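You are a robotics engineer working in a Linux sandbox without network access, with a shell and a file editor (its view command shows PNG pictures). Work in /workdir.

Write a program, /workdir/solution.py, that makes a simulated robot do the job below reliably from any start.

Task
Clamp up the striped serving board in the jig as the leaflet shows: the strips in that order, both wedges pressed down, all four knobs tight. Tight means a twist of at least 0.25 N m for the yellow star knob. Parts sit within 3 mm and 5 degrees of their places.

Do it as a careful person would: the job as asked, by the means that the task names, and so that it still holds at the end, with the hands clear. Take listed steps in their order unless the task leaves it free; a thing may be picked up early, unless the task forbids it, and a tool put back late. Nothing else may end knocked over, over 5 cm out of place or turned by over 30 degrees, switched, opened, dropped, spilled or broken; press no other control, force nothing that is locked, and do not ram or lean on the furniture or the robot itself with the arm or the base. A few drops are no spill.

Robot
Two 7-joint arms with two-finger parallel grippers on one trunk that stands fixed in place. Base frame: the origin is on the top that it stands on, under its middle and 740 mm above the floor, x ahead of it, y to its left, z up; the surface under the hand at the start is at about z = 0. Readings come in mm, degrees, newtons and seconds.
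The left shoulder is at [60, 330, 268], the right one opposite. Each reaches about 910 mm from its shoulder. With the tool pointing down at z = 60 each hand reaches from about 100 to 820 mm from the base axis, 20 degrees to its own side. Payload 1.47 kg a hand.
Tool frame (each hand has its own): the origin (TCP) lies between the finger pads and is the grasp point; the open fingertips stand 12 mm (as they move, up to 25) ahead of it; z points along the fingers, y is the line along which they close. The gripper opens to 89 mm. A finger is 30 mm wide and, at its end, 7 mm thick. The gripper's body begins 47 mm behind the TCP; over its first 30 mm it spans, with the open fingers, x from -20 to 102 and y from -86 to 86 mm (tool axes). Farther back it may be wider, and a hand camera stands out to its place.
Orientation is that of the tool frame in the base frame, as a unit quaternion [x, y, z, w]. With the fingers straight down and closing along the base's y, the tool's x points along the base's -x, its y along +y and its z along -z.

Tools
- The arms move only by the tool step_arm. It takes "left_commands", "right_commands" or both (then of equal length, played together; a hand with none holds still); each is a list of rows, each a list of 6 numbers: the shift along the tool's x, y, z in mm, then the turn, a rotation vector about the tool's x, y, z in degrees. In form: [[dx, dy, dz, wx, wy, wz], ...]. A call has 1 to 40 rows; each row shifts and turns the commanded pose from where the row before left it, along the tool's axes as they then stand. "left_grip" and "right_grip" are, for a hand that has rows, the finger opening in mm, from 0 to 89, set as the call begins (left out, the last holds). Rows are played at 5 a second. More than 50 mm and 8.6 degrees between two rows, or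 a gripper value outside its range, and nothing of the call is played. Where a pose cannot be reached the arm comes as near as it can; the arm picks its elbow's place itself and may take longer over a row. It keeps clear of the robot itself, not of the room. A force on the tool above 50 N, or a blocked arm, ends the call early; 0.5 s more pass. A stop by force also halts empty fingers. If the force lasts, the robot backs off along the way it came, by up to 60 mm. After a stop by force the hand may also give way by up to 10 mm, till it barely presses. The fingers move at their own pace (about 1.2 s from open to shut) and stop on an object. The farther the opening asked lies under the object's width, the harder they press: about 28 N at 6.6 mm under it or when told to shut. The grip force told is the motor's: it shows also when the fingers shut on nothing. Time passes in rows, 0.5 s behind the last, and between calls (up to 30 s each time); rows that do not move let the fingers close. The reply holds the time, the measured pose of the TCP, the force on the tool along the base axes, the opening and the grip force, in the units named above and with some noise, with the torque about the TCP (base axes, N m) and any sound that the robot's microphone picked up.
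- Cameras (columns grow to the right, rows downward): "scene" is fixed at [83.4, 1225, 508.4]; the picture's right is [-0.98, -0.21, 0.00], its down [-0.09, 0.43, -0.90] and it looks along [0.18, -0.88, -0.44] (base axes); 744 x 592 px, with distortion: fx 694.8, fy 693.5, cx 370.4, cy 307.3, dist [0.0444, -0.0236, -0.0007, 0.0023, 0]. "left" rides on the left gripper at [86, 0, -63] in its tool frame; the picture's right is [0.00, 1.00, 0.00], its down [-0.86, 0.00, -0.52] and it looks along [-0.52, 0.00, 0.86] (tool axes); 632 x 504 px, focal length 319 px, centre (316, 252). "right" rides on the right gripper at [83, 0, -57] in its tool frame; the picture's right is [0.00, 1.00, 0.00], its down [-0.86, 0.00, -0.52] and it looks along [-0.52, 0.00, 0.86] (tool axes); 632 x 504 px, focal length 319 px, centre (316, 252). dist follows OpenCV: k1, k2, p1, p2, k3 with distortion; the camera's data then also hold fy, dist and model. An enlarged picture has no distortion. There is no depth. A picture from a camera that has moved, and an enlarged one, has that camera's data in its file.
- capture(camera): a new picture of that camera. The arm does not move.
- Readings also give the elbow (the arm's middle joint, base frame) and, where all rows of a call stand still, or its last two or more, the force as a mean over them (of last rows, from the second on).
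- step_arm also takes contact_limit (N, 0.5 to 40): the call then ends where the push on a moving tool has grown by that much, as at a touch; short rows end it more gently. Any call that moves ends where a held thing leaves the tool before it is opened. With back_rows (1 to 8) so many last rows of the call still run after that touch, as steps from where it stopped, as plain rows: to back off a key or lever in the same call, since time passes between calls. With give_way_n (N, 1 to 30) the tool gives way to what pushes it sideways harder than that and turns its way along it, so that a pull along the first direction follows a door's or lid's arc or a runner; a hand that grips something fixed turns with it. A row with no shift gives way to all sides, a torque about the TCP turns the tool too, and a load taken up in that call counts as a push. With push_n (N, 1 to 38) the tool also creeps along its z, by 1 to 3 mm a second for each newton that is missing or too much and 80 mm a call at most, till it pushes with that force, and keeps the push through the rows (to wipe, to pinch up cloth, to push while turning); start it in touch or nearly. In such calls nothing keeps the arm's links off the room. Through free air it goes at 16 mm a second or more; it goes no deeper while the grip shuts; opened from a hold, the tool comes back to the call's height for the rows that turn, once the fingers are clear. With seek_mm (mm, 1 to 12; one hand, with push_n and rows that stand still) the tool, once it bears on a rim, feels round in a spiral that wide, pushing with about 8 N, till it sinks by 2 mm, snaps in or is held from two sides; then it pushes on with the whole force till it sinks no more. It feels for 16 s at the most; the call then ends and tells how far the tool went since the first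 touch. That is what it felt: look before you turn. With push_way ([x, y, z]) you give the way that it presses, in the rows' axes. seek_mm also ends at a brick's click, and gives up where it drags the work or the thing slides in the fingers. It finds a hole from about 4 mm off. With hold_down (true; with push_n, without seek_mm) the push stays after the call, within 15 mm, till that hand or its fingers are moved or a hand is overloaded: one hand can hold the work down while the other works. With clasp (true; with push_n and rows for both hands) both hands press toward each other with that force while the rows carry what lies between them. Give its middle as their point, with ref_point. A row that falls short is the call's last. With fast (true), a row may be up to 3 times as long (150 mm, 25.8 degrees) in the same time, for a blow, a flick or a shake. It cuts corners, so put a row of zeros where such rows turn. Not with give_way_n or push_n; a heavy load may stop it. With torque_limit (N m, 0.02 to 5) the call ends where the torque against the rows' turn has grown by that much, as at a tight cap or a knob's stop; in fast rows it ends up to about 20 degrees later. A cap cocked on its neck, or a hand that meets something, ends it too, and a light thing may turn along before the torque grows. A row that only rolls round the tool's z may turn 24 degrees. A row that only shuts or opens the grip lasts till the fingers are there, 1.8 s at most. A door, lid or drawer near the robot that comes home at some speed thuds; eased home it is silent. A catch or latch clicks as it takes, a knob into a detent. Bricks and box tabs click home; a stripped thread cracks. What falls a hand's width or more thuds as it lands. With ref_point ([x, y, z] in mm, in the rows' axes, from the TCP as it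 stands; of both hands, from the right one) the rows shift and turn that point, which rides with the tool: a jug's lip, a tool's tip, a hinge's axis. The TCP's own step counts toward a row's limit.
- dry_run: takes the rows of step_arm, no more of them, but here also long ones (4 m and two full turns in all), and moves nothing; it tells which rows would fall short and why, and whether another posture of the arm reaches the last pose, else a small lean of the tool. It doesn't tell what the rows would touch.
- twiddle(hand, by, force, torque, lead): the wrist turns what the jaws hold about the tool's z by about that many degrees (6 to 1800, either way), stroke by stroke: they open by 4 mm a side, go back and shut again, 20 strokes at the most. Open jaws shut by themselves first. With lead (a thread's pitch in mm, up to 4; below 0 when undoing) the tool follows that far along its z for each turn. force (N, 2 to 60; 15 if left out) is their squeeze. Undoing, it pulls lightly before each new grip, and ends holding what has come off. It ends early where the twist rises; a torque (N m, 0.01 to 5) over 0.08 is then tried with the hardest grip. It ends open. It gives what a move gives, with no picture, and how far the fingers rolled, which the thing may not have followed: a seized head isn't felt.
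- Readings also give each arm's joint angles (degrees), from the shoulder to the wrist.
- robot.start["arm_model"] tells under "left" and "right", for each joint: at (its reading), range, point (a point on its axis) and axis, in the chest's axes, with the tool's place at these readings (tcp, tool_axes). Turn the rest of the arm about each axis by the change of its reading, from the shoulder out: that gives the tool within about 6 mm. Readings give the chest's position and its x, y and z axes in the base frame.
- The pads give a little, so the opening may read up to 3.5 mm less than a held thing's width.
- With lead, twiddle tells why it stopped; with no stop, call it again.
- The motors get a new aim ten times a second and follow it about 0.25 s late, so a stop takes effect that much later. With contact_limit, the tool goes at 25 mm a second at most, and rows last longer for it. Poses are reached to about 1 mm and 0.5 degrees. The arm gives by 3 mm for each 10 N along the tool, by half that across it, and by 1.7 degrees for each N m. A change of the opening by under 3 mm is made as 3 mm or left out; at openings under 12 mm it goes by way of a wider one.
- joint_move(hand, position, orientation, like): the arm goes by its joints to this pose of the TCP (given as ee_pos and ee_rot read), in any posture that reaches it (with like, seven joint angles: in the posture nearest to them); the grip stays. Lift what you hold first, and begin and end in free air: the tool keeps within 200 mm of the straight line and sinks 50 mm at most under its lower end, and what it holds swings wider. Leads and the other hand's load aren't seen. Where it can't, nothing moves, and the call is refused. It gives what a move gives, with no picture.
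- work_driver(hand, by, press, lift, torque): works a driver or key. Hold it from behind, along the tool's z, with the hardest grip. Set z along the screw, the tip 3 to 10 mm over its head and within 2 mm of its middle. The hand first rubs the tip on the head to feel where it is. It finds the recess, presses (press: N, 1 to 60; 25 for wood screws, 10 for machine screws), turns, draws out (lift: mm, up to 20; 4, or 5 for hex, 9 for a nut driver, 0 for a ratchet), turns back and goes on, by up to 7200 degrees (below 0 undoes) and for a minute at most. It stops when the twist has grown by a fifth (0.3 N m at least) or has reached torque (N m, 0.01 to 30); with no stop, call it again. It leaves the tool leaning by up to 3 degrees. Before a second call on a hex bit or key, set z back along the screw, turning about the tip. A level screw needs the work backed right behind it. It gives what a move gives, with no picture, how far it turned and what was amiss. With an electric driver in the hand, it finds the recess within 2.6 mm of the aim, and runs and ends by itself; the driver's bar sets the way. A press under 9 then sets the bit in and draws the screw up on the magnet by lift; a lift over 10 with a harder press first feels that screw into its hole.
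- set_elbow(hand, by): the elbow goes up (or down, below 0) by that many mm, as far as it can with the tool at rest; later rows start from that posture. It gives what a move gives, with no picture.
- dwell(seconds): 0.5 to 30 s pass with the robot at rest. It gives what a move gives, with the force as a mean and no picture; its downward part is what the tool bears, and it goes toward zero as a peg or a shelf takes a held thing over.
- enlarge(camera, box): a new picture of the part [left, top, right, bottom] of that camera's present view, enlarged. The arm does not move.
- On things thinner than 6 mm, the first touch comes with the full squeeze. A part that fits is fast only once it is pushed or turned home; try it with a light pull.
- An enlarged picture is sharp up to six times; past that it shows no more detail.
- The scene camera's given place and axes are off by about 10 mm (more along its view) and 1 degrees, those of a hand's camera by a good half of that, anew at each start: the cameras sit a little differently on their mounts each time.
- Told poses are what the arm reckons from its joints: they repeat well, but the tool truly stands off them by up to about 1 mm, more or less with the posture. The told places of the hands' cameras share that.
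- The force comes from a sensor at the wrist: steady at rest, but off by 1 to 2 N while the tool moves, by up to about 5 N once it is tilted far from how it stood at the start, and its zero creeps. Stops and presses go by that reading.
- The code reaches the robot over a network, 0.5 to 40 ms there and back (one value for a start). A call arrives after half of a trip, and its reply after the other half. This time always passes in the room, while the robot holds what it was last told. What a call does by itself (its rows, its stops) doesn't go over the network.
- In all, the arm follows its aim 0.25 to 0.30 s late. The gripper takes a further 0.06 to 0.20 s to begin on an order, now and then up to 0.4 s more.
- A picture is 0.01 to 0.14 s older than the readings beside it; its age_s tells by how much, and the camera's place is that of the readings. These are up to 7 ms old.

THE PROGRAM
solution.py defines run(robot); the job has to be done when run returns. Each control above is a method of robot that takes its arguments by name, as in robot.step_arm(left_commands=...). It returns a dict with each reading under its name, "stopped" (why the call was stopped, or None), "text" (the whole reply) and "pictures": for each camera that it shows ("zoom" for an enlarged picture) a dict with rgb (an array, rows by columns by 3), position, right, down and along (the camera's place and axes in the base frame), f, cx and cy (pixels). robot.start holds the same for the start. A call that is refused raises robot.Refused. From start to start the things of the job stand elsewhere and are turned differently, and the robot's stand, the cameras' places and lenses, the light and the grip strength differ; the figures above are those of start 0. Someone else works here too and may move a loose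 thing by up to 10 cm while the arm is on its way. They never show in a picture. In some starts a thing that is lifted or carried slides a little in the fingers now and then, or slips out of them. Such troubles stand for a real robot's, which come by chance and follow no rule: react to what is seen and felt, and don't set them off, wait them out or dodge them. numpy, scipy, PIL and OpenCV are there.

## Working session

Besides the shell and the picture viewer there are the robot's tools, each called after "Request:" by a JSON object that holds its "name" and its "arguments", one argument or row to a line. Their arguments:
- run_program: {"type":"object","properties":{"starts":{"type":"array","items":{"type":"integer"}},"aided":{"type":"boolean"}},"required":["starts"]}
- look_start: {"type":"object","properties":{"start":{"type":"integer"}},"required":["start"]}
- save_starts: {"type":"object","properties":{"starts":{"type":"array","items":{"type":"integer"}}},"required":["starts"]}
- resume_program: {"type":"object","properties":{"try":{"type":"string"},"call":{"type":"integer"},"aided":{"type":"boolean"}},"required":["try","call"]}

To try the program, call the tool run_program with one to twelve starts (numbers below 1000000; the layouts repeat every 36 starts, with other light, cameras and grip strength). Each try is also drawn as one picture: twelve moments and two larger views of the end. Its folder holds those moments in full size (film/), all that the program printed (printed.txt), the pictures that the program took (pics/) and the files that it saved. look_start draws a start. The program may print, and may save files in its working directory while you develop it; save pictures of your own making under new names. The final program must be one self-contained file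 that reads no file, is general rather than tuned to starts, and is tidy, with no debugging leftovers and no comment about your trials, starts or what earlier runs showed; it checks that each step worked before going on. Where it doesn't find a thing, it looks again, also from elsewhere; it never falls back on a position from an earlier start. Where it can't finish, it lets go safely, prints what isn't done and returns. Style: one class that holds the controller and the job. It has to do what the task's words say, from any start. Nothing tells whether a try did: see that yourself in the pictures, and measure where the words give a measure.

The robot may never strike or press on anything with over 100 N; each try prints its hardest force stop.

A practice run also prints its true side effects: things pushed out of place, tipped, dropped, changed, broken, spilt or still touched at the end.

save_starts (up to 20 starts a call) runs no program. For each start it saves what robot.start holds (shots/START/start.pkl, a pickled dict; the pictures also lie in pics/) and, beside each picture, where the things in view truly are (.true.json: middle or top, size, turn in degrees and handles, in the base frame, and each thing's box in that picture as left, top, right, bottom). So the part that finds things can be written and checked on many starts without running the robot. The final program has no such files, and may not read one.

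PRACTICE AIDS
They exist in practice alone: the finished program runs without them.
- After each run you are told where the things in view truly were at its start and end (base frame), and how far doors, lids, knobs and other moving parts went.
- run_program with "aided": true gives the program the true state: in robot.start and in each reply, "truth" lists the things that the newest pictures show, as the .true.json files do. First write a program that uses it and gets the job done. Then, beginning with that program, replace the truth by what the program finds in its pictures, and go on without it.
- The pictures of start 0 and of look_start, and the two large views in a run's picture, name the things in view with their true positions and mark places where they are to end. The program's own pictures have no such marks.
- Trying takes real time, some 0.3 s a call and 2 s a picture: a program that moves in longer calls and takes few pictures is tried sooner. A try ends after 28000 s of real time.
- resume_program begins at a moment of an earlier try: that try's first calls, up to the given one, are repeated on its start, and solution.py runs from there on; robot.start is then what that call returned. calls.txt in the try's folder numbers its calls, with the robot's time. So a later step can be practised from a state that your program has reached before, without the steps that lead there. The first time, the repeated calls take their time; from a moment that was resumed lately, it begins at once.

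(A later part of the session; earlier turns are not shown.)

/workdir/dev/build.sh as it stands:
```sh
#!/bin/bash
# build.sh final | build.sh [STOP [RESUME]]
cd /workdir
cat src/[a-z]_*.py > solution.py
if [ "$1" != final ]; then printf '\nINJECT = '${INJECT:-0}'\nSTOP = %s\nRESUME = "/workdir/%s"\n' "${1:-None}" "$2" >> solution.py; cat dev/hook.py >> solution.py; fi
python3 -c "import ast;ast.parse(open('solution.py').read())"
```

```bash
cd /workdir; cp -r src dev/src_ctx12a; INJECT=2 dev/build.sh; tail -3 solution.py | cut -c1-100
```

```text
            if not self.load: _due[0] = None
        return _call2(self, control, **k)
    BoardClamper.take = take; BoardClamper.call = call
```

Request:
{"name": "run_program", "arguments": {
  "starts": [75,78,70,57,48,61],
  "aided": true
}}

```text
start 75: the program ran to its end; ended at 2992 s after 1569 calls; force stops 0; side effects: none; picture: runs/040_start75/film.png
truly, at the start (base frame, mm): clamping jig middle [387.0, 150.0, 40.0], turned -90.0 degrees; cherry strip middle [345.0, 452.0, 13.0], turned 3.0 degrees; narrow maple strip middle [398.0, -32.0, 13.0], turned 5.0 degrees; walnut strip middle [342.0, 350.0, 13.0], turned 2.0 degrees; wide maple strip middle [446.0, 524.0, 13.0], turned 8.0 degrees; walnut strip middle [371.0, 600.0, 13.0], turned 177.0 degrees; narrow maple strip middle [273.0, 389.0, 13.0], turned 178.0 degrees; cherry strip middle [400.0, -91.0, 13.0], turned 5.0 degrees; pressure bar middle [356.0, -159.0, 22.0], turned -6.0 degrees; wedge middle [184.0, 214.0, 7.0], turned -54.0 degrees; oak clamping bar middle [431.0, -218.0, 9.0], turned -87.0 degrees; wedge middle [115.0, -160.0, 7.0], turned -139.0 degrees; oak clamping bar middle [316.0, -318.0, 9.0],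 turned -79.0 degrees; yellow star knob middle [157.0, 119.0, 11.0], turned -130.0 degrees; yellow star knob middle [141.0, -17.0, 11.0], turned 35.0 degrees; serving board leaflet middle [691.0, 89.0, 133.0], turned -86.0 degrees
truly, at the end (base frame, mm): clamping jig middle [385.0, 148.0, 40.0], turned -89.0 degrees; cherry strip middle [351.0, 147.0, 41.0], turned 91.0 degrees; narrow maple strip middle [447.0, 150.0, 40.0], turned 91.0 degrees; walnut strip middle [385.0, 147.0, 41.0], turned 91.0 degrees; wide maple strip middle [408.0, 148.0, 40.0], turned 91.0 degrees; walnut strip middle [431.0, 148.0, 40.0], turned 91.0 degrees; narrow maple strip middle [369.0, 148.0, 41.0], turned 91.0 degrees; cherry strip middle [466.0, 149.0, 40.0], turned 91.0 degrees; pressure bar middle [329.0, 146.0, 50.0], turned 91.0 degrees; wedge middle [307.0, 196.0, 59.0], turned -89.0 degrees; oak clamping bar middle [384.0, 245.0, 62.0], turned -89.0 degrees; wedge middle [308.0, 96.0, 59.0], turned -89.0 degrees; oak clamping bar middle [387.0, 51.0, 62.0], turned -90.0 degrees; yellow star knob middle [495.0, 52.0, 82.0], turned -170.0 degrees; yellow star knob middle [279.0, 49.0, 82.0], turned 169.0 degrees; yellow star knob middle [276.0, 243.0, 82.0], turned -2.0 degrees
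Laying strip 1: the cherry strip isn't where it was seen.
Laying the pressure bar: INJECTED drop.
Setting a wedge: INJECTED drop.
Setting a wedge: INJECTED drop.
Setting a wedge: the wedge isn't where it was seen.
Laying an oak bar: INJECTED drop.
Laying an oak bar: INJECTED drop.
Starting a knob: INJECTED drop.
Starting a knob: INJECTED drop.

start 78: the program ran to its end; ended at 2685 s after 1392 calls; force stops 0; side effects: none; picture: runs/040_start78/film.png
truly, at the start (base frame, mm): clamping jig middle [387.0, -150.0, 40.0], turned -90.0 degrees; cherry strip middle [446.0, 321.0, 13.0], turned -162.0 degrees; narrow maple strip middle [399.0, -352.0, 13.0], turned 8.0 degrees; walnut strip middle [398.0, 52.0, 13.0], turned 5.0 degrees; wide maple strip middle [429.0, 188.0, 13.0], turned 0.0 degrees; walnut strip middle [123.0, 134.0, 13.0], turned 97.0 degrees; narrow maple strip middle [384.0, 127.0, 13.0], turned -4.0 degrees; cherry strip middle [327.0, -405.0, 13.0], turned 0.0 degrees; pressure bar middle [523.0, -452.0, 22.0], turned -177.0 degrees; wedge middle [139.0, -204.0, 7.0], turned 56.0 degrees; oak clamping bar middle [366.0, -686.0, 9.0], turned -91.0 degrees; wedge middle [215.0, -162.0, 7.0], turned 0.0 degrees; oak clamping bar middle [292.0, -568.0, 9.0], turned -102.0 degrees; yellow star knob middle [176.0, -62.0, 11.0], turned 139.0 degrees; yellow star knob middle [213.0, 73.0, 11.0], turned -93.0 degrees; serving board leaflet middle [664.0, -82.0, 133.0], turned -92.0 degrees
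truly, at the end (base frame, mm): clamping jig middle [384.0, -152.0, 40.0], turned -89.0 degrees; cherry strip middle [349.0, -152.0, 41.0], turned 91.0 degrees; narrow maple strip middle [368.0, -153.0, 41.0], turned 91.0 degrees; walnut strip middle [384.0, -151.0, 41.0], turned 91.0 degrees; wide maple strip middle [407.0, -151.0, 41.0], turned 91.0 degrees; walnut strip middle [430.0, -151.0, 41.0], turned 91.0 degrees; narrow maple strip middle [446.0, -151.0, 40.0], turned 91.0 degrees; cherry strip middle [465.0, -151.0, 40.0], turned 91.0 degrees; pressure bar middle [327.0, -152.0, 50.0], turned -89.0 degrees; wedge middle [305.0, -104.0, 59.0], turned -89.0 degrees; oak clamping bar middle [383.0, -54.0, 62.0], turned -89.0 degrees; wedge middle [307.0, -204.0, 59.0], turned -89.0 degrees; oak clamping bar middle [386.0, -248.0, 62.0], turned -89.0 degrees; yellow star knob middle [278.0, -251.0, 84.0], turned -176.0 degrees; yellow star knob middle [491.0, -53.0, 82.0], turned -54.0 degrees; yellow star knob middle [275.0, -57.0, 83.0], turned -111.0 degrees
Laying strip 2: INJECTED drop.
Laying strip 4: the part slipped out of the fingers.
Laying strip 5: INJECTED drop.
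Laying strip 7: the part slipped out of the fingers.
Setting a wedge: INJECTED drop.
Setting a wedge: INJECTED drop.
Laying an oak bar: INJECTED drop.
Starting a knob: INJECTED drop.
Starting a knob: INJECTED drop.
Starting a knob: the part slipped out of the fingers.
Starting a knob: the knob isn't where it was seen.
Starting a knob: the knob isn't where it was seen.
Starting a knob: the knob isn't where it was seen.
Starting a knob: the knob isn't where it was seen.
Starting a knob: the knob isn't where it was seen.
Starting a knob: the knob isn't where it was seen.
Starting a knob: the knob isn't where it was seen.
Starting a knob: the knob isn't where it was seen.
Starting a knob: the knob isn't where it was seen.
Starting a knob: the knob isn't where it was seen.
Not done: starting a knob; running a knob down; running a knob down; pressing a wedge again; pressing a wedge again; tightening the knobs

start 70: the program ran to its end; ended at 2883 s after 1501 calls; force stops 0; side effects: none; picture: runs/040_start70/film.png
truly, at the start (base frame, mm): clamping jig middle [437.0, 297.0, 40.0], turned 177.0 degrees; cherry strip middle [306.0, 557.0, 13.0], turned -2.0 degrees; narrow maple strip middle [370.0, 40.0, 13.0], turned 0.0 degrees; walnut strip middle [392.0, 460.0, 13.0], turned -1.0 degrees; wide maple strip middle [334.0, 613.0, 13.0], turned 4.0 degrees; walnut strip middle [489.0, 666.0, 13.0], turned 178.0 degrees; narrow maple strip middle [374.0, 498.0, 13.0], turned 1.0 degrees; cherry strip middle [385.0, 94.0, 13.0], turned -7.0 degrees; pressure bar middle [394.0, -5.0, 22.0], turned -6.0 degrees; wedge middle [128.0, 76.0, 7.0], turned -97.0 degrees; oak clamping bar middle [385.0, -106.0, 9.0], turned -88.0 degrees; wedge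 middle [53.0, 132.0, 7.0], turned 69.0 degrees; oak clamping bar middle [342.0, -223.0, 9.0], turned 111.0 degrees; yellow star knob middle [179.0, 422.0, 11.0], turned 149.0 degrees; yellow star knob middle [148.0, 500.0, 11.0], turned -90.0 degrees; yellow star knob middle [174.0, 263.0, 11.0], turned 150.0 degrees
truly, at the end (base frame, mm): clamping jig middle [438.0, 297.0, 40.0], turned 177.0 degrees; cherry strip middle [441.0, 331.0, 41.0], turned -3.0 degrees; narrow maple strip middle [435.0, 235.0, 40.0], turned 177.0 degrees; walnut strip middle [438.0, 296.0, 41.0], turned -3.0 degrees; wide maple strip middle [437.0, 274.0, 40.0], turned 177.0 degrees; walnut strip middle [434.0, 251.0, 40.0], turned -3.0 degrees; narrow maple strip middle [440.0, 312.0, 41.0], turned -3.0 degrees; cherry strip middle [433.0, 216.0, 40.0], turned -3.0 degrees; pressure bar middle [442.0, 353.0, 50.0], turned 177.0 degrees; wedge middle [393.0, 378.0, 59.0], turned 177.0 degrees; oak clamping bar middle [341.0, 302.0, 62.0], turned -4.0 degrees; wedge middle [493.0, 372.0, 59.0], turned 177.0 degrees; oak clamping bar middle [535.0, 290.0, 62.0], turned 176.0 degrees; yellow star knob middle [528.0, 183.0, 82.0], turned -133.0 degrees; yellow star knob middle [334.0, 195.0, 82.0], turned 63.0 degrees; yellow star knob middle [347.0, 410.0, 82.0], turned 48.0 degrees
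Laying strip 1: INJECTED drop.
Laying strip 3: INJECTED drop.
Laying the pressure bar: INJECTED drop.
Laying the pressure bar: INJECTED drop.
Setting a wedge: INJECTED drop.
Laying an oak bar: INJECTED drop.
Laying an oak bar: the oak bar isn't where it was seen.
Starting a knob: INJECTED drop.

start 57: the program ran to its end; ended at 2950 s after 1466 calls; force stops 0; side effects: none; picture: runs/040_start57/film.png
truly, at the start (base frame, mm): clamping jig middle [387.0, 250.0, 40.0], turned -90.0 degrees; cherry strip middle [393.0, 513.0, 13.0], turned 4.0 degrees; narrow maple strip middle [370.0, 40.0, 13.0], turned 0.0 degrees; walnut strip middle [374.0, 445.0, 13.0], turned 6.0 degrees; wide maple strip middle [403.0, 605.0, 13.0], turned 2.0 degrees; walnut strip middle [460.0, 734.0, 13.0], turned -40.0 degrees; narrow maple strip middle [151.0, 506.0, 13.0], turned 105.0 degrees; cherry strip middle [377.0, -9.0, 13.0], turned 3.0 degrees; pressure bar middle [370.0, -60.0, 22.0], turned 0.0 degrees; wedge middle [410.0, 72.0, 7.0], turned -95.0 degrees; oak clamping bar middle [382.0, -101.0, 9.0], turned -90.0 degrees; wedge middle [144.0, 256.0, 7.0], turned 2.0 degrees; oak clamping bar middle [408.0, -276.0, 9.0], turned -134.0 degrees; yellow star knob middle [215.0, 244.0, 11.0], turned 116.0 degrees; yellow star knob middle [206.0, 15.0, 11.0], turned 111.0 degrees; wedge stand middle [210.0, 125.0, 15.0], turned -90.0 degrees
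truly, at the end (base frame, mm): clamping jig middle [388.0, 249.0, 40.0], turned -90.0 degrees; cherry strip middle [353.0, 250.0, 41.0], turned -90.0 degrees; narrow maple strip middle [372.0, 250.0, 41.0], turned 90.0 degrees; walnut strip middle [388.0, 250.0, 41.0], turned -90.0 degrees; wide maple strip middle [411.0, 250.0, 40.0], turned 90.0 degrees; walnut strip middle [434.0, 249.0, 40.0], turned 90.0 degrees; narrow maple strip middle [450.0, 249.0, 40.0], turned 90.0 degrees; cherry strip middle [469.0, 249.0, 40.0], turned -90.0 degrees; pressure bar middle [331.0, 250.0, 50.0], turned -90.0 degrees; wedge middle [310.0, 300.0, 59.0], turned -90.0 degrees; oak clamping bar middle [387.0, 153.0, 62.0], turned -90.0 degrees; wedge middle [309.0, 199.0, 59.0], turned -90.0 degrees; oak clamping bar middle [387.0, 346.0, 62.0], turned 89.0 degrees; yellow star knob middle [279.0, 152.0, 82.0], turned -88.0 degrees; yellow star knob middle [495.0, 151.0, 82.0], turned -4.0 degrees; yellow star knob middle [280.0, 346.0, 82.0], turned 157.0 degrees
Laying strip 2: INJECTED drop.
Setting a wedge: INJECTED drop.
Setting a wedge: INJECTED drop.
Starting a knob: INJECTED drop.
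Starting a knob: INJECTED drop.

start 48: the program ran to its end; ended at 2400 s after 1366 calls; force stops 0; side effects: none; picture: runs/040_start48/film.png
truly, at the start (base frame, mm): clamping jig middle [387.0, 150.0, 40.0], turned -90.0 degrees; cherry strip middle [370.0, 460.0, 13.0], turned 0.0 degrees; narrow maple strip middle [448.0, -56.0, 13.0], turned 3.0 degrees; walnut strip middle [333.0, 336.0, 13.0], turned 4.0 degrees; wide maple strip middle [373.0, 525.0, 13.0], turned -7.0 degrees; walnut strip middle [404.0, 654.0, 13.0], turned 179.0 degrees; narrow maple strip middle [294.0, 384.0, 13.0], turned 177.0 degrees; cherry strip middle [365.0, -104.0, 13.0], turned 1.0 degrees; pressure bar middle [380.0, -164.0, 22.0], turned 7.0 degrees; wedge middle [186.0, -159.0, 7.0], turned -34.0 degrees; oak clamping bar middle [391.0, -224.0, 9.0], turned -92.0 degrees; wedge middle [153.0, -32.0, 7.0], turned 21.0 degrees; oak clamping bar middle [444.0, -364.0, 9.0], turned 46.0 degrees; yellow star knob middle [214.0, 162.0, 11.0], turned -98.0 degrees; yellow star knob middle [101.0, 199.0, 11.0], turned -60.0 degrees; yellow star knob middle [180.0, 241.0, 11.0], turned -96.0 degrees
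truly, at the end (base frame, mm): clamping jig middle [385.0, 151.0, 40.0], turned -89.0 degrees; cherry strip middle [350.0, 151.0, 41.0], turned -89.0 degrees; narrow maple strip middle [369.0, 151.0, 41.0], turned 91.0 degrees; walnut strip middle [385.0, 151.0, 41.0], turned -89.0 degrees; wide maple strip middle [408.0, 151.0, 41.0], turned -89.0 degrees; walnut strip middle [431.0, 152.0, 41.0], turned -89.0 degrees; narrow maple strip middle [447.0, 152.0, 40.0], turned 91.0 degrees; cherry strip middle [466.0, 154.0, 40.0], turned 91.0 degrees; pressure bar middle [328.0, 152.0, 50.0], turned 91.0 degrees; wedge middle [307.0, 100.0, 59.0], turned -89.0 degrees; oak clamping bar middle [387.0, 55.0, 62.0], turned -89.0 degrees; wedge middle [306.0, 200.0, 59.0], turned -89.0 degrees; oak clamping bar middle [383.0, 248.0, 62.0], turned -89.0 degrees; yellow star knob middle [278.0, 53.0, 82.0], turned -180.0 degrees; yellow star knob middle [491.0, 250.0, 82.0], turned -149.0 degrees; yellow star knob middle [180.0, 241.0, 11.0], turned -96.0 degrees
Laying strip 1: INJECTED drop.
Laying strip 1: the cherry strip isn't where it was seen.
Laying strip 3: the walnut strip isn't where it was seen.
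Laying the pressure bar: INJECTED drop.
Laying the pressure bar: INJECTED drop.
Starting a knob: INJECTED drop.
Starting a knob: INJECTED drop.
Running a knob down: the fingers didn't shut on the knob.
Running a knob down: the fingers didn't shut on the knob.
Running a knob down: the fingers didn't shut on the knob.
Running a knob down: the fingers didn't shut on the knob.
Running a knob down: the fingers didn't shut on the knob.
Running a knob down: the fingers didn't shut on the knob.
Running a knob down: the fingers didn't shut on the knob.
Running a knob down: the fingers didn't shut on the knob.
Running a knob down: the fingers didn't shut on the knob.
Running a knob down: the fingers didn't shut on the knob.
Not done: running a knob down; starting a knob; running a knob down; running a knob down; pressing a wedge again; pressing a wedge again; tightening the knobs

start 61: the program ran to its end; ended at 2535 s after 1305 calls; force stops 0; side effects: none; picture: runs/040_start61/film.png
truly, at the start (base frame, mm): clamping jig middle [450.0, 2.0, 40.0], turned 1.0 degrees; cherry strip middle [409.0, 364.0, 13.0], turned 0.0 degrees; narrow maple strip middle [407.0, -159.0, 13.0], turned 5.0 degrees; walnut strip middle [374.0, 263.0, 13.0], turned 1.0 degrees; wide maple strip middle [370.0, 415.0, 13.0], turned 0.0 degrees; walnut strip middle [348.0, 566.0, 13.0], turned -129.0 degrees; narrow maple strip middle [439.0, 217.0, 13.0], turned -6.0 degrees; cherry strip middle [370.0, -210.0, 13.0], turned 0.0 degrees; pressure bar middle [366.0, -268.0, 22.0], turned 1.0 degrees; wedge middle [111.0, -173.0, 7.0], turned 155.0 degrees; oak clamping bar middle [391.0, -320.0, 9.0], turned -86.0 degrees; wedge middle [232.0, 61.0, 7.0],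 turned 25.0 degrees; oak clamping bar middle [447.0, -438.0, 9.0], turned -65.0 degrees; yellow star knob middle [84.0, 0.0, 11.0], turned 120.0 degrees; yellow star knob middle [105.0, 121.0, 11.0], turned -59.0 degrees; yellow star knob middle [210.0, 181.0, 11.0], turned -127.0 degrees
truly, at the end (base frame, mm): clamping jig middle [444.0, -4.0, 40.0], turned 1.0 degrees; cherry strip middle [446.0, -39.0, 41.0], turned -179.0 degrees; narrow maple strip middle [445.0, -20.0, 41.0], turned 1.0 degrees; walnut strip middle [443.0, 42.0, 40.0], turned 1.0 degrees; wide maple strip middle [443.0, 19.0, 40.0], turned 1.0 degrees; walnut strip middle [444.0, -4.0, 41.0], turned -179.0 degrees; narrow maple strip middle [443.0, 58.0, 40.0], turned -179.0 degrees; cherry strip middle [443.0, 77.0, 40.0], turned 1.0 degrees; pressure bar middle [446.0, -61.0, 50.0], turned 1.0 degrees; wedge middle [497.0, -81.0, 59.0], turned 1.0 degrees; oak clamping bar middle [347.0, -6.0, 62.0], turned 1.0 degrees; wedge middle [397.0, -83.0, 59.0], turned 1.0 degrees; oak clamping bar middle [541.0, -2.0, 62.0], turned 1.0 degrees; yellow star knob middle [539.0, 106.0, 82.0], turned -71.0 degrees; yellow star knob middle [350.0, -115.0, 82.0], turned 56.0 degrees; yellow star knob middle [345.0, 101.0, 82.0], turned 165.0 degrees
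Laying strip 6: INJECTED drop.
Setting a wedge: INJECTED drop.
Setting a wedge: INJECTED drop.
Starting a knob: INJECTED drop.
Starting a knob: INJECTED drop.
```

```bash
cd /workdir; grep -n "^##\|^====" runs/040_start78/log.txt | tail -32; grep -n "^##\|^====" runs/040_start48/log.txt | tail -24
```

```text
660:==== Setting a wedge (-50,) call 500
735:==== Setting a wedge (50,) call 553
761:## Setting a wedge: INJECTED drop.
807:## Setting a wedge: INJECTED drop.
958:==== Pressing a wedge (-50,) call 728
965:==== Pressing a wedge (50,) call 733
973:==== Laying an oak bar (-96,) call 739
1022:==== Laying an oak bar (96,) call 774
1050:## Laying an oak bar: INJECTED drop.
1105:==== Starting a knob ((-96, -108),) call 834
1134:## Starting a knob: INJECTED drop.
1188:==== Running a knob down ((-96, -108), 1400) call 899
1210:==== Starting a knob ((-96, 108),) call 920
1243:## Starting a knob: INJECTED drop.
1288:==== Running a knob down ((-96, 108),) call 981
1325:==== Running a knob down ((-96, -108),) call 1017
1343:==== Starting a knob ((96, -108),) call 1032
1389:## Starting a knob: the part slipped out of the fingers.
1471:==== Running a knob down ((96, -108), 1400) call 1134
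1493:==== Starting a knob ((96, 108),) call 1155
1521:## Starting a knob: the knob isn't where it was seen.
1554:## Starting a knob: the knob isn't where it was seen.
1579:## Starting a knob: the knob isn't where it was seen.
1605:## Starting a knob: the knob isn't where it was seen.
1631:## Starting a knob: the knob isn't where it was seen.
1656:## Starting a knob: the knob isn't where it was seen.
1692:## Starting a knob: the knob isn't where it was seen.
1715:## Starting a knob: the knob isn't where it was seen.
1750:## Starting a knob: the knob isn't where it was seen.
1774:## Starting a knob: the knob isn't where it was seen.
1775:## Not done: starting a knob; running a knob down; running a knob down; pressing a wedge again; pressing a wedge again; tightening the knobs
1776:==== Standing back () call 1384
1060:==== Pressing a wedge (50,) call 823
1068:==== Laying an oak bar (-96,) call 829
1115:==== Laying an oak bar (96,) call 864
1158:==== Starting a knob ((-96, -108),) call 893
1193:==== Running a knob down ((-96, -108), 1400) call 919
1230:==== Starting a knob ((-96, 108),) call 955
1313:## Starting a knob: INJECTED drop.
1346:## Starting a knob: INJECTED drop.
1440:==== Running a knob down ((-96, 108),) call 1123
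1477:==== Running a knob down ((-96, -108),) call 1159
1507:==== Starting a knob ((96, -108),) call 1186
1568:==== Running a knob down ((96, -108), 1400) call 1234
1579:## Running a knob down: the fingers didn't shut on the knob.
1595:## Running a knob down: the fingers didn't shut on the knob.
1611:## Running a knob down: the fingers didn't shut on the knob.
1627:## Running a knob down: the fingers didn't shut on the knob.
1643:## Running a knob down: the fingers didn't shut on the knob.
1659:## Running a knob down: the fingers didn't shut on the knob.
1675:## Running a knob down: the fingers didn't shut on the knob.
1691:## Running a knob down: the fingers didn't shut on the knob.
1707:## Running a knob down: the fingers didn't shut on the knob.
1723:## Running a knob down: the fingers didn't shut on the knob.
1724:## Not done: running a knob down; starting a knob; running a knob down; running a knob down; pressing a wedge again; pressing a wedge again; tightening the knobs
1725:==== Standing back () call 1359
```

```bash
cd /workdir; sed -n 1493,1582p runs/040_start78/log.txt | cut -c1-230
```

```text
==== Starting a knob ((96, 108),) call 1155
   plan ('knob', array([  52.7, -248.3,   11. ]), 'left', inf, 'direct', array([  0. ,   0. ,  18.3, 180. ,   0. ,   0. ]))
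1156 2105/2616 r step grip<go_to_any<drag<fetch 1 {'right_grip': 0.0} p [279.0, -250.2, 157.7] F [-0.7, -0.1, -0.7] T0.02,-0.11,0.02 o 0.0 q [ 22 -47  -2 166  -2  60 -55]  
1157 2108/2618 r join swing<travel<go_to_any<drag 0  p [154.6, -189.3, 106.6] F [-0.5, -0.2, -0.4] T0.01,-0.06,0.07 o 0.0 q [ 55 -32   0 166   0  67  17]  
1158 2110/2620 r join swing<travel<go_to_any<drag 0  p [52.9, -232.0, 82.4] F [-0.3, -0.6, -0.6] T0.03,-0.03,0.09 o 0.0 q [ 88 -18   3 165   1  74  90]  
1159 2111/2621 r step reach<travel<go_to_any<drag 3  p [52.5, -230.9, 52.4] F [-0.4, -0.1, -0.4] T0.00,-0.02,0.09 o 0.0 q [ 88 -11   4 166   2  66  90]  
1160 2113/2623 r step feel<drag<fetch<start_knob 8 {'contact_limit': 2} p [52.9, -231.3, 43.0] F [-0.6, 0.0, 0.7] T0.01,-0.05,0.11 o 0.0 q [ 87  -8   4 166   1  64  90] stopped in row 6 (right hand): the force on the tool changed 
   feel 4.5
1161 2114/2624 r step drag<fetch<start_knob 3 {'push_n': 5, 'push_way': [-0.0, -0.6691306063588583, 0.7431448254773941]} p [52.9, -231.2, 42.9] F [-0.5, -0.6, 4.2] T-0.08,-0.03,0.10 o 0.0 q [ 87  -8   4 166   1  64  90]  
1162 2118/2628 r step drag<fetch<start_knob 15 {'push_n': 5, 'push_way': [-0.0, -0.6691306063588583, 0.7431448254773941]} p [63.5, -177.4, 29.0] F [-0.7, 0.0, -0.5] T-0.03,-0.07,0.12 o 0.0 q [ 85   3   3 156   0  62  90]  
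1163 2119/2630 r step reach<rise<drag<fetch 4  p [62.3, -176.8, 89.4] F [-0.5, -0.2, -0.3] T0.01,-0.05,0.10 o 0.0 q [ 85  -8   4 155   0  75  89]  
   plan ('knob', array([  62.3, -194.2,   11. ]), 'left', inf, 'direct', array([  0. ,   0. ,  18.3, 180. ,   0. ,   0. ]))
1164 2123/2635 r step reach<travel<look_at<inspect 6  p [62.7, -177.1, 194.1] F [-0.9, 0.0, -0.7] T-0.05,-0.08,0.14 o 0.0 q [ 85 -22   3 147   0  97  88]  
1165 2124/2636 r join swing<travel<look_at<inspect 0  p [18.8, -171.0, 197.9] F [-0.6, -0.4, -0.5] T0.08,-0.09,0.05 o 0.0 q [110 -50   8 159  -5  86 145]  
1166 2126/2638 r step reach<travel<look_at<inspect 6  p [18.2, -172.0, 93.1] F [-0.4, -0.3, -0.7] T0.06,-0.09,0.04 o 0.0 q [108 -39  11 172  -4  63 149]  
1167 2128/2639 r step grip<look_at<inspect<fetch 1 {'right_grip': 89.0} p [18.2, -172.0, 92.9] F [-0.4, -0.3, -0.7] T0.06,-0.08,0.04 o 88.8 q [108 -39  11 172  -4  63 149]  
1168 2129/2640 r dwel look<look<look_at<inspect 0 {'seconds': 0.5} p [18.2, -172.0, 92.9] F [-0.3, -0.4, -0.6] T0.08,-0.07,0.04 o 88.8 q [108 -39  11 172  -4  63 149]  
1169 LOOK look_at inspect
1170 2134/2645 r join swing<travel<look_at<inspect 0  p [64.8, -172.6, 140.0] F [-0.5, 0.0, -0.6] T0.00,-0.07,0.04 o 88.8 q [ 87 -57   1 172   0  75  -2]  
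1171 2135/2646 r dwel look<look<look_at<inspect 0 {'seconds': 0.5} p [64.7, -172.6, 139.9] F [-0.7, 0.0, -0.7] T-0.01,-0.09,0.05 o 88.8 q [ 87 -57   1 172   0  75  -2]  
1172 LOOK look_at inspect
   inspect STND(210,-275,15) knob(56,-235,11)
   plan ('knob', array([  56.1, -235.4,   11.1]), 'right', 7.8, array([190. , -61.9,  11. ]), array([ -3. ,   9.2,  19.7,  90.5, 124.5, -24.2]))
1173 2148/2668 r step grip<take<take<fetch 1 {'right_grip': 52.5} p [64.7, -172.6, 139.9] F [-0.5, 0.1, -0.7] T-0.01,-0.08,0.04 o 52.8 q [ 87 -57   1 172   0  75  -2]  
1174 2150/2669 r join swing<travel<take<take 0  p [56.6, -225.9, 85.4] F [-0.4, 0.1, -0.4] T-0.02,-0.04,0.08 o 52.8 q [ 91 -35  -1 172   0  72   2]  
1175 2150/2670 r dwel look<look<take<take 0 {'seconds': 0.5} p [56.6, -225.8, 85.5] F [-0.5, 0.1, -0.4] T-0.03,-0.05,0.09 o 52.8 q [ 91 -35  -1 172   0  72   2]  
1176 LOOK take new
   fit take knob 0.40 0.46 [ 0.7 -3.9  0.2 -0.  -0.   0. ]
## Starting a knob: the knob isn't where it was seen.
1177 2152/2671 r step grip<recover 1 {'right_grip': 60.8} p [56.6, -225.8, 85.4] F [-0.5, 0.3, -0.4] T-0.05,-0.05,0.10 o 60.8 q [ 91 -35  -1 172   0  72   2]  
1178 2153/2672 r step recover 4  p [56.7, -226.2, 149.7] F [-0.5, -0.2, -0.6] T0.00,-0.06,0.07 o 60.8 q [ 90 -45   0 166   0  89   1]  
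1179 2155/2674 r join swing<travel<look_at<look_over 0  p [112.5, -196.5, 247.6] F [-0.5, 0.2, -0.3] T-0.02,-0.06,0.08 o 60.8 q [ 61 -47  -1 150   4 100 -72]  
1180 2158/2676 r join swing<travel<look_at<look_over 0  p [168.1, -225.7, 350.5] F [-0.6, -0.1, -0.2] T0.03,-0.08,0.03 o 60.8 q [  32  -49   -3  134    8  111 -146]  
1181 2159/2677 r step reach<travel<look_at<look_over 3  p [168.2, -225.4, 320.0] F [-0.6, 0.3, -0.1] T-0.03,-0.09,0.07 o 60.8 q [  32  -51   -3  140    8  107 -147]  
1182 2160/2678 r step grip<look_at<look_over<scan 1 {'right_grip': 89.0} p [168.2, -225.3, 319.9] F [-0.6, 0.0, -0.3] T0.01,-0.08,0.05 o 88.8 q [  33  -51   -3  140    8  107 -147]  
1183 2161/2679 r dwel look<look<look_at<look_over 0 {'seconds': 0.5} p [168.2, -225.3, 319.9] F [-0.7, 0.0, -0.3] T0.01,-0.09,0.05 o 88.8 q [  33  -51   -3  140    8  107 -147]  
1184 LOOK look_at look_over
   plan ('knob', array([  55.7, -234.9,   11.1]), 'left', inf, 'direct', array([  0. ,   0. ,  18.3, 180. ,   0. ,   0. ]))
1185 2165/2685 r join swing<travel<look_at<inspect 0  p [115.0, -198.9, 77.0] F [-0.7, 0.3, -0.7] T-0.07,-0.04,0.12 o 88.8 q [  58  -20   -8  165    9   67 -165]  
1186 2166/2686 r dwel look<look<look_at<inspect 0 {'seconds': 0.5} p [115.1, -198.9, 77.1] F [-0.9, 0.3, -0.6] T-0.06,-0.07,0.13 o 88.8 q [  58  -20   -8  165    9   67 -165]  
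1187 LOOK look_at inspect
1188 2171/2691 r join swing<travel<look_at<inspect 0  p [30.9, -188.2, 186.0] F [-0.6, 0.0, -1.1] T0.01,-0.11,0.05 o 88.8 q [103 -63   1 166  -1  86 -15]  
1189 2172/2691 r dwel look<look<look_at<inspect 0 {'seconds': 0.5} p [31.1, -188.7, 186.0] F [-0.6, -0.3, -0.9] T0.05,-0.11,0.05 o 88.8 q [103 -63   1 167  -1  86 -15]  
1190 LOOK look_at inspect
   inspect STND(210,-275,15) knob(56,-236,11)
   plan ('knob', array([  56.4, -235.6,   11.3]), 'left', 7.9, array([190. , -61.9,  11. ]), array([ -9.6,  -0. ,  19.7,   0. , 150. ,   0. ]))
1191 2192/2724 r join swing<travel<use<fetch 0  p [155.6, -169.1, 265.8] F [-0.7, -0.4, -0.7] T0.06,-0.09,0.04 o 88.8 q [ 58 -53   2 150   0  90 -13]  
1192 2194/2725 r join swing<travel<use<fetch 0  p [284.2, -264.3, 339.0] F [-0.8, -0.1, -0.8] T0.01,-0.11,0.04 o 88.8 q [ 15 -42   1 133   0  95  -9]  
1193 2195/2727 r join swing<travel<use<fetch 0  p [309.2, -458.1, 403.3] F [-0.6, -0.2, -0.6] T0.04,-0.09,0.03 o 88.8 q [-26 -32   0 116   0  99  -5]  
1194 2197/2728 r join swing<travel<use<fetch 0  p [167.1, -638.7, 457.2] F [-0.4, 0.0, -0.7] T0.02,-0.06,0.03 o 88.8 q [-70 -21   0  99   0 104  -2]  
1195 2199/2729 r join swing<travel<use<fetch 0  p [-94.3, -666.5, 499.5] F [-0.6, -0.5, -0.6] T0.10,-0.09,0.03 o 88.8 q [-111  -11   -3   83    0  108    0]  
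1196 2201/2731 r step reach<travel<use<fetch 2  p [-97.9, -665.8, 499.3] F [-0.7, -0.3, -0.2] T0.06,-0.10,0.03 o 88.8 q [-111  -11   -3   82    0  108    0]  
1197 2202/2731 r step reach<travel<use<fetch 2  p [-95.3, -665.7, 499.2] F [-0.6, -0.1, -0.6] T0.04,-0.08,0.03 o 88.8 q [-110  -11   -3   83   -1  108    0]  
1198 2204/2733 l step grip<take<take<fetch 1 {'left_grip': 52.5} p [-95.4, 665.5, 499.6] F [-0.4, -0.6, -2.0] T0.08,-0.11,-0.01 o 52.8 q [-110  -11   -3   83    0  108    0]  
1199 2206/2734 l join swing<travel<take<take 0  p [384.9, 682.9, 390.2] F [-0.1, -0.6, -2.0] T0.14,-0.07,-0.01 o 52.8 q [-67  -6  21  98  -5  78 -56]  
1200 2209/2738 l join swing<travel<take<take 0  p [567.2, 145.1, 280.7] F [-0.3, -0.2, -1.6] T0.02,-0.16,0.00 o 52.8 q [ -25    0   47  114   -8   49 -113]  
1201 2211/2739 l join swing<travel<take<take 0  p [55.5, -224.0, 220.6] F [0.2, -0.1, -1.6] T-0.12,-0.01,-0.01 o 52.8 q [   5    5   85  129  -14   20 -169]  
1202 2214/2741 l step reach<travel<take<take 7  p [55.0, -226.6, 86.2] F [-0.1, -0.2, -2.0] T-0.13,-0.06,0.01 o 52.8 q [  54   22   29  127  -65    5 -127]  
1203 2215/2742 l dwel look<look<take<take 0 {'seconds': 0.5} p [54.8, -226.6, 86.1] F [-0.2, -0.3, -2.0] T-0.12,-0.06,0.01 o 52.8 q [  54   22   29  127  -65    5 -127]  
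1204 LOOK take new
   fit take knob 0.43 0.49 [ 5.1  0.3  0.1 -0.  -0.  -0.3]
## Starting a knob: the knob isn't where it was seen.
1205 2216/2744 l step grip<recover 1 {'left_grip': 60.8} p [54.8, -226.6, 86.1] F [-0.2, 0.0, -2.1] T-0.16,-0.07,0.01 o 60.8 q [  54   22   29  127  -65    5 -127]  
1206 2217/2744 l step recover 4  p [56.0, -226.8, 149.7] F [0.1, -0.3, -1.6] T-0.09,-0.03,-0.01 o 60.8 q [  35   15   51  130  -42   12 -147]  
1207 2219/2746 l join swing<travel<look_at<look_over 0  p [110.2, -202.0, 204.6] F [-0.5, -0.3, -1.7] T-0.06,-0.17,0.02 o 60.8 q [  61    3   27  123  -23   37 -148]  
1208 2220/2747 l join swing<travel<look_at<look_over 0  p [80.5, -139.8, 306.4] F [0.0, -0.6, -1.6] T0.03,-0.06,0.01 o 60.8 q [  86   -8    2  116   -5   63 -148]  
1209 2221/2748 l step grip<look_at<look_over<scan 1 {'left_grip': 89.0} p [80.5, -139.8, 306.1] F [-0.7, -0.3, -1.8] T-0.01,-0.17,0.01 o 88.8 q [  86   -8    2  116   -5   63 -148]  
1210 2222/2748 l dwel look<look<look_at<look_over 0 {'seconds': 0.5} p [80.5, -139.8, 306.1] F [-0.4, -0.5, -1.9] T0.01,-0.12,0.01 o 88.8 q [  86   -8    2  116   -5   63 -148]  
1211 LOOK look_at look_over
   plan ('knob', array([  57.7, -236.6,   11.3]), 'left', inf, 'direct', array([  0. ,   0. ,  18.3, 180. ,   0. ,   0. ]))
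1212 2226/2754 l join swing<travel<look_at<inspect 0  p [32.3, -178.3, 227.4] F [0.0, 0.0, -1.8] T-0.10,0.04,0.00 o 88.8 q [  84   -2    2  126   29   42 -120]  
1213 2228/2755 l join swing<travel<look_at<inspect 0  p [89.3, -177.4, 141.1] F [-0.2, 0.3, -2.1] T-0.21,0.05,0.02 o 88.8 q [ 81   3   3 136  62  21 -91]  
1214 2229/2756 l step reach<travel<look_at<inspect 4  p [89.8, -178.0, 82.0] F [-0.4, -0.1, -1.6] T-0.12,-0.01,0.01 o 88.8 q [  79   12    5  134   79   18 -109]  
1215 2230/2757 l dwel look<look<look_at<inspect 0 {'seconds': 0.5} p [89.8, -177.9, 82.2] F [-0.5, -0.3, -1.6] T-0.10,-0.02,0.01 o 88.8 q [  79   12    5  134   79   18 -109]  
1216 LOOK look_at inspect
1217 2232/2760 l join swing<travel<look_at<inspect 0  p [144.0, -185.3, 98.2] F [-0.6, -0.2, -1.6] T-0.08,0.06,0.00 o 88.8 q [  63   22    0  119   64   57 -132]  
1218 2234/2761 l dwel look<look<look_at<inspect 0 {'seconds': 0.5} p [143.8, -185.3, 98.0] F [-0.4, -0.2, -1.9] T-0.10,0.12,-0.01 o 88.8 q [  63   22    0  119   64   56 -132]  
1219 LOOK look_at inspect
   inspect STND(210,-275,15) knob(57,-236,11)
   plan ('knob', array([  56.8, -235.6,   11.4]), 'left', 12.0, array([190. , -61.9,  11. ]), array([ -9.1,   3. ,  19.6,  23.5, 148.4,  -6.3]))
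1220 2260/2803 l step grip<take<take<fetch 1 {'left_grip': 53.5} p [143.8, -185.3, 98.0] F [-0.6, -0.3, -1.7] T-0.09,0.06,0.00 o 52.8 q [  63   22    0  119   64   56 -132]  
1221 2266/2807 l join swing<travel<take<take 0  p [60.4, -226.2, 116.4] F [0.0, -0.1, -2.1] T-0.15,0.02,-0.01 o 52.8 q [ 85  13   6 128  47  13 113]  
1222 2267/2808 l step reach<travel<take<take 3  p [59.3, -226.4, 86.2] F [-0.8, 0.0, -1.6] T-0.13,-0.10,0.05 o 52.8 q [ 83  18   8 128  52   9 108]  
1223 2268/2809 l dwel look<look<take<take 0 {'seconds': 0.5} p [59.3, -226.3, 86.3] F [-0.7, -0.4, -1.7] T-0.09,-0.08,0.03 o 52.8 q [ 83  18   8 128  52   9 109]  
1224 LOOK take new
   fit take knob 0.40 0.44 [ 3.8 -0.2  0.1  0.  -0.   4.6]
## Starting a knob: the knob isn't where it was seen.
1225 2269/2810 l step grip<recover 1 {'left_grip': 60.8} p [59.3, -226.3, 86.3] F [-1.0, -0.1, -1.6] T-0.12,-0.13,0.05 o 60.8 q [ 83  18   8 128  52   9 109]  
1226 2270/2811 l step recover 4  p [59.5, -225.3, 149.3] F [-0.3, -0.2, -2.3] T-0.15,-0.02,0.00 o 60.8 q [ 87   9   2 129  38  17 123]  
1227 2272/2813 l step reach<travel<look_at<look_over 3  p [79.6, -206.5, 161.6] F [0.0, -0.2, -1.6] T-0.10,0.01,-0.03 o 60.8 q [ 85   5   1 132  38  19 120]  
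```

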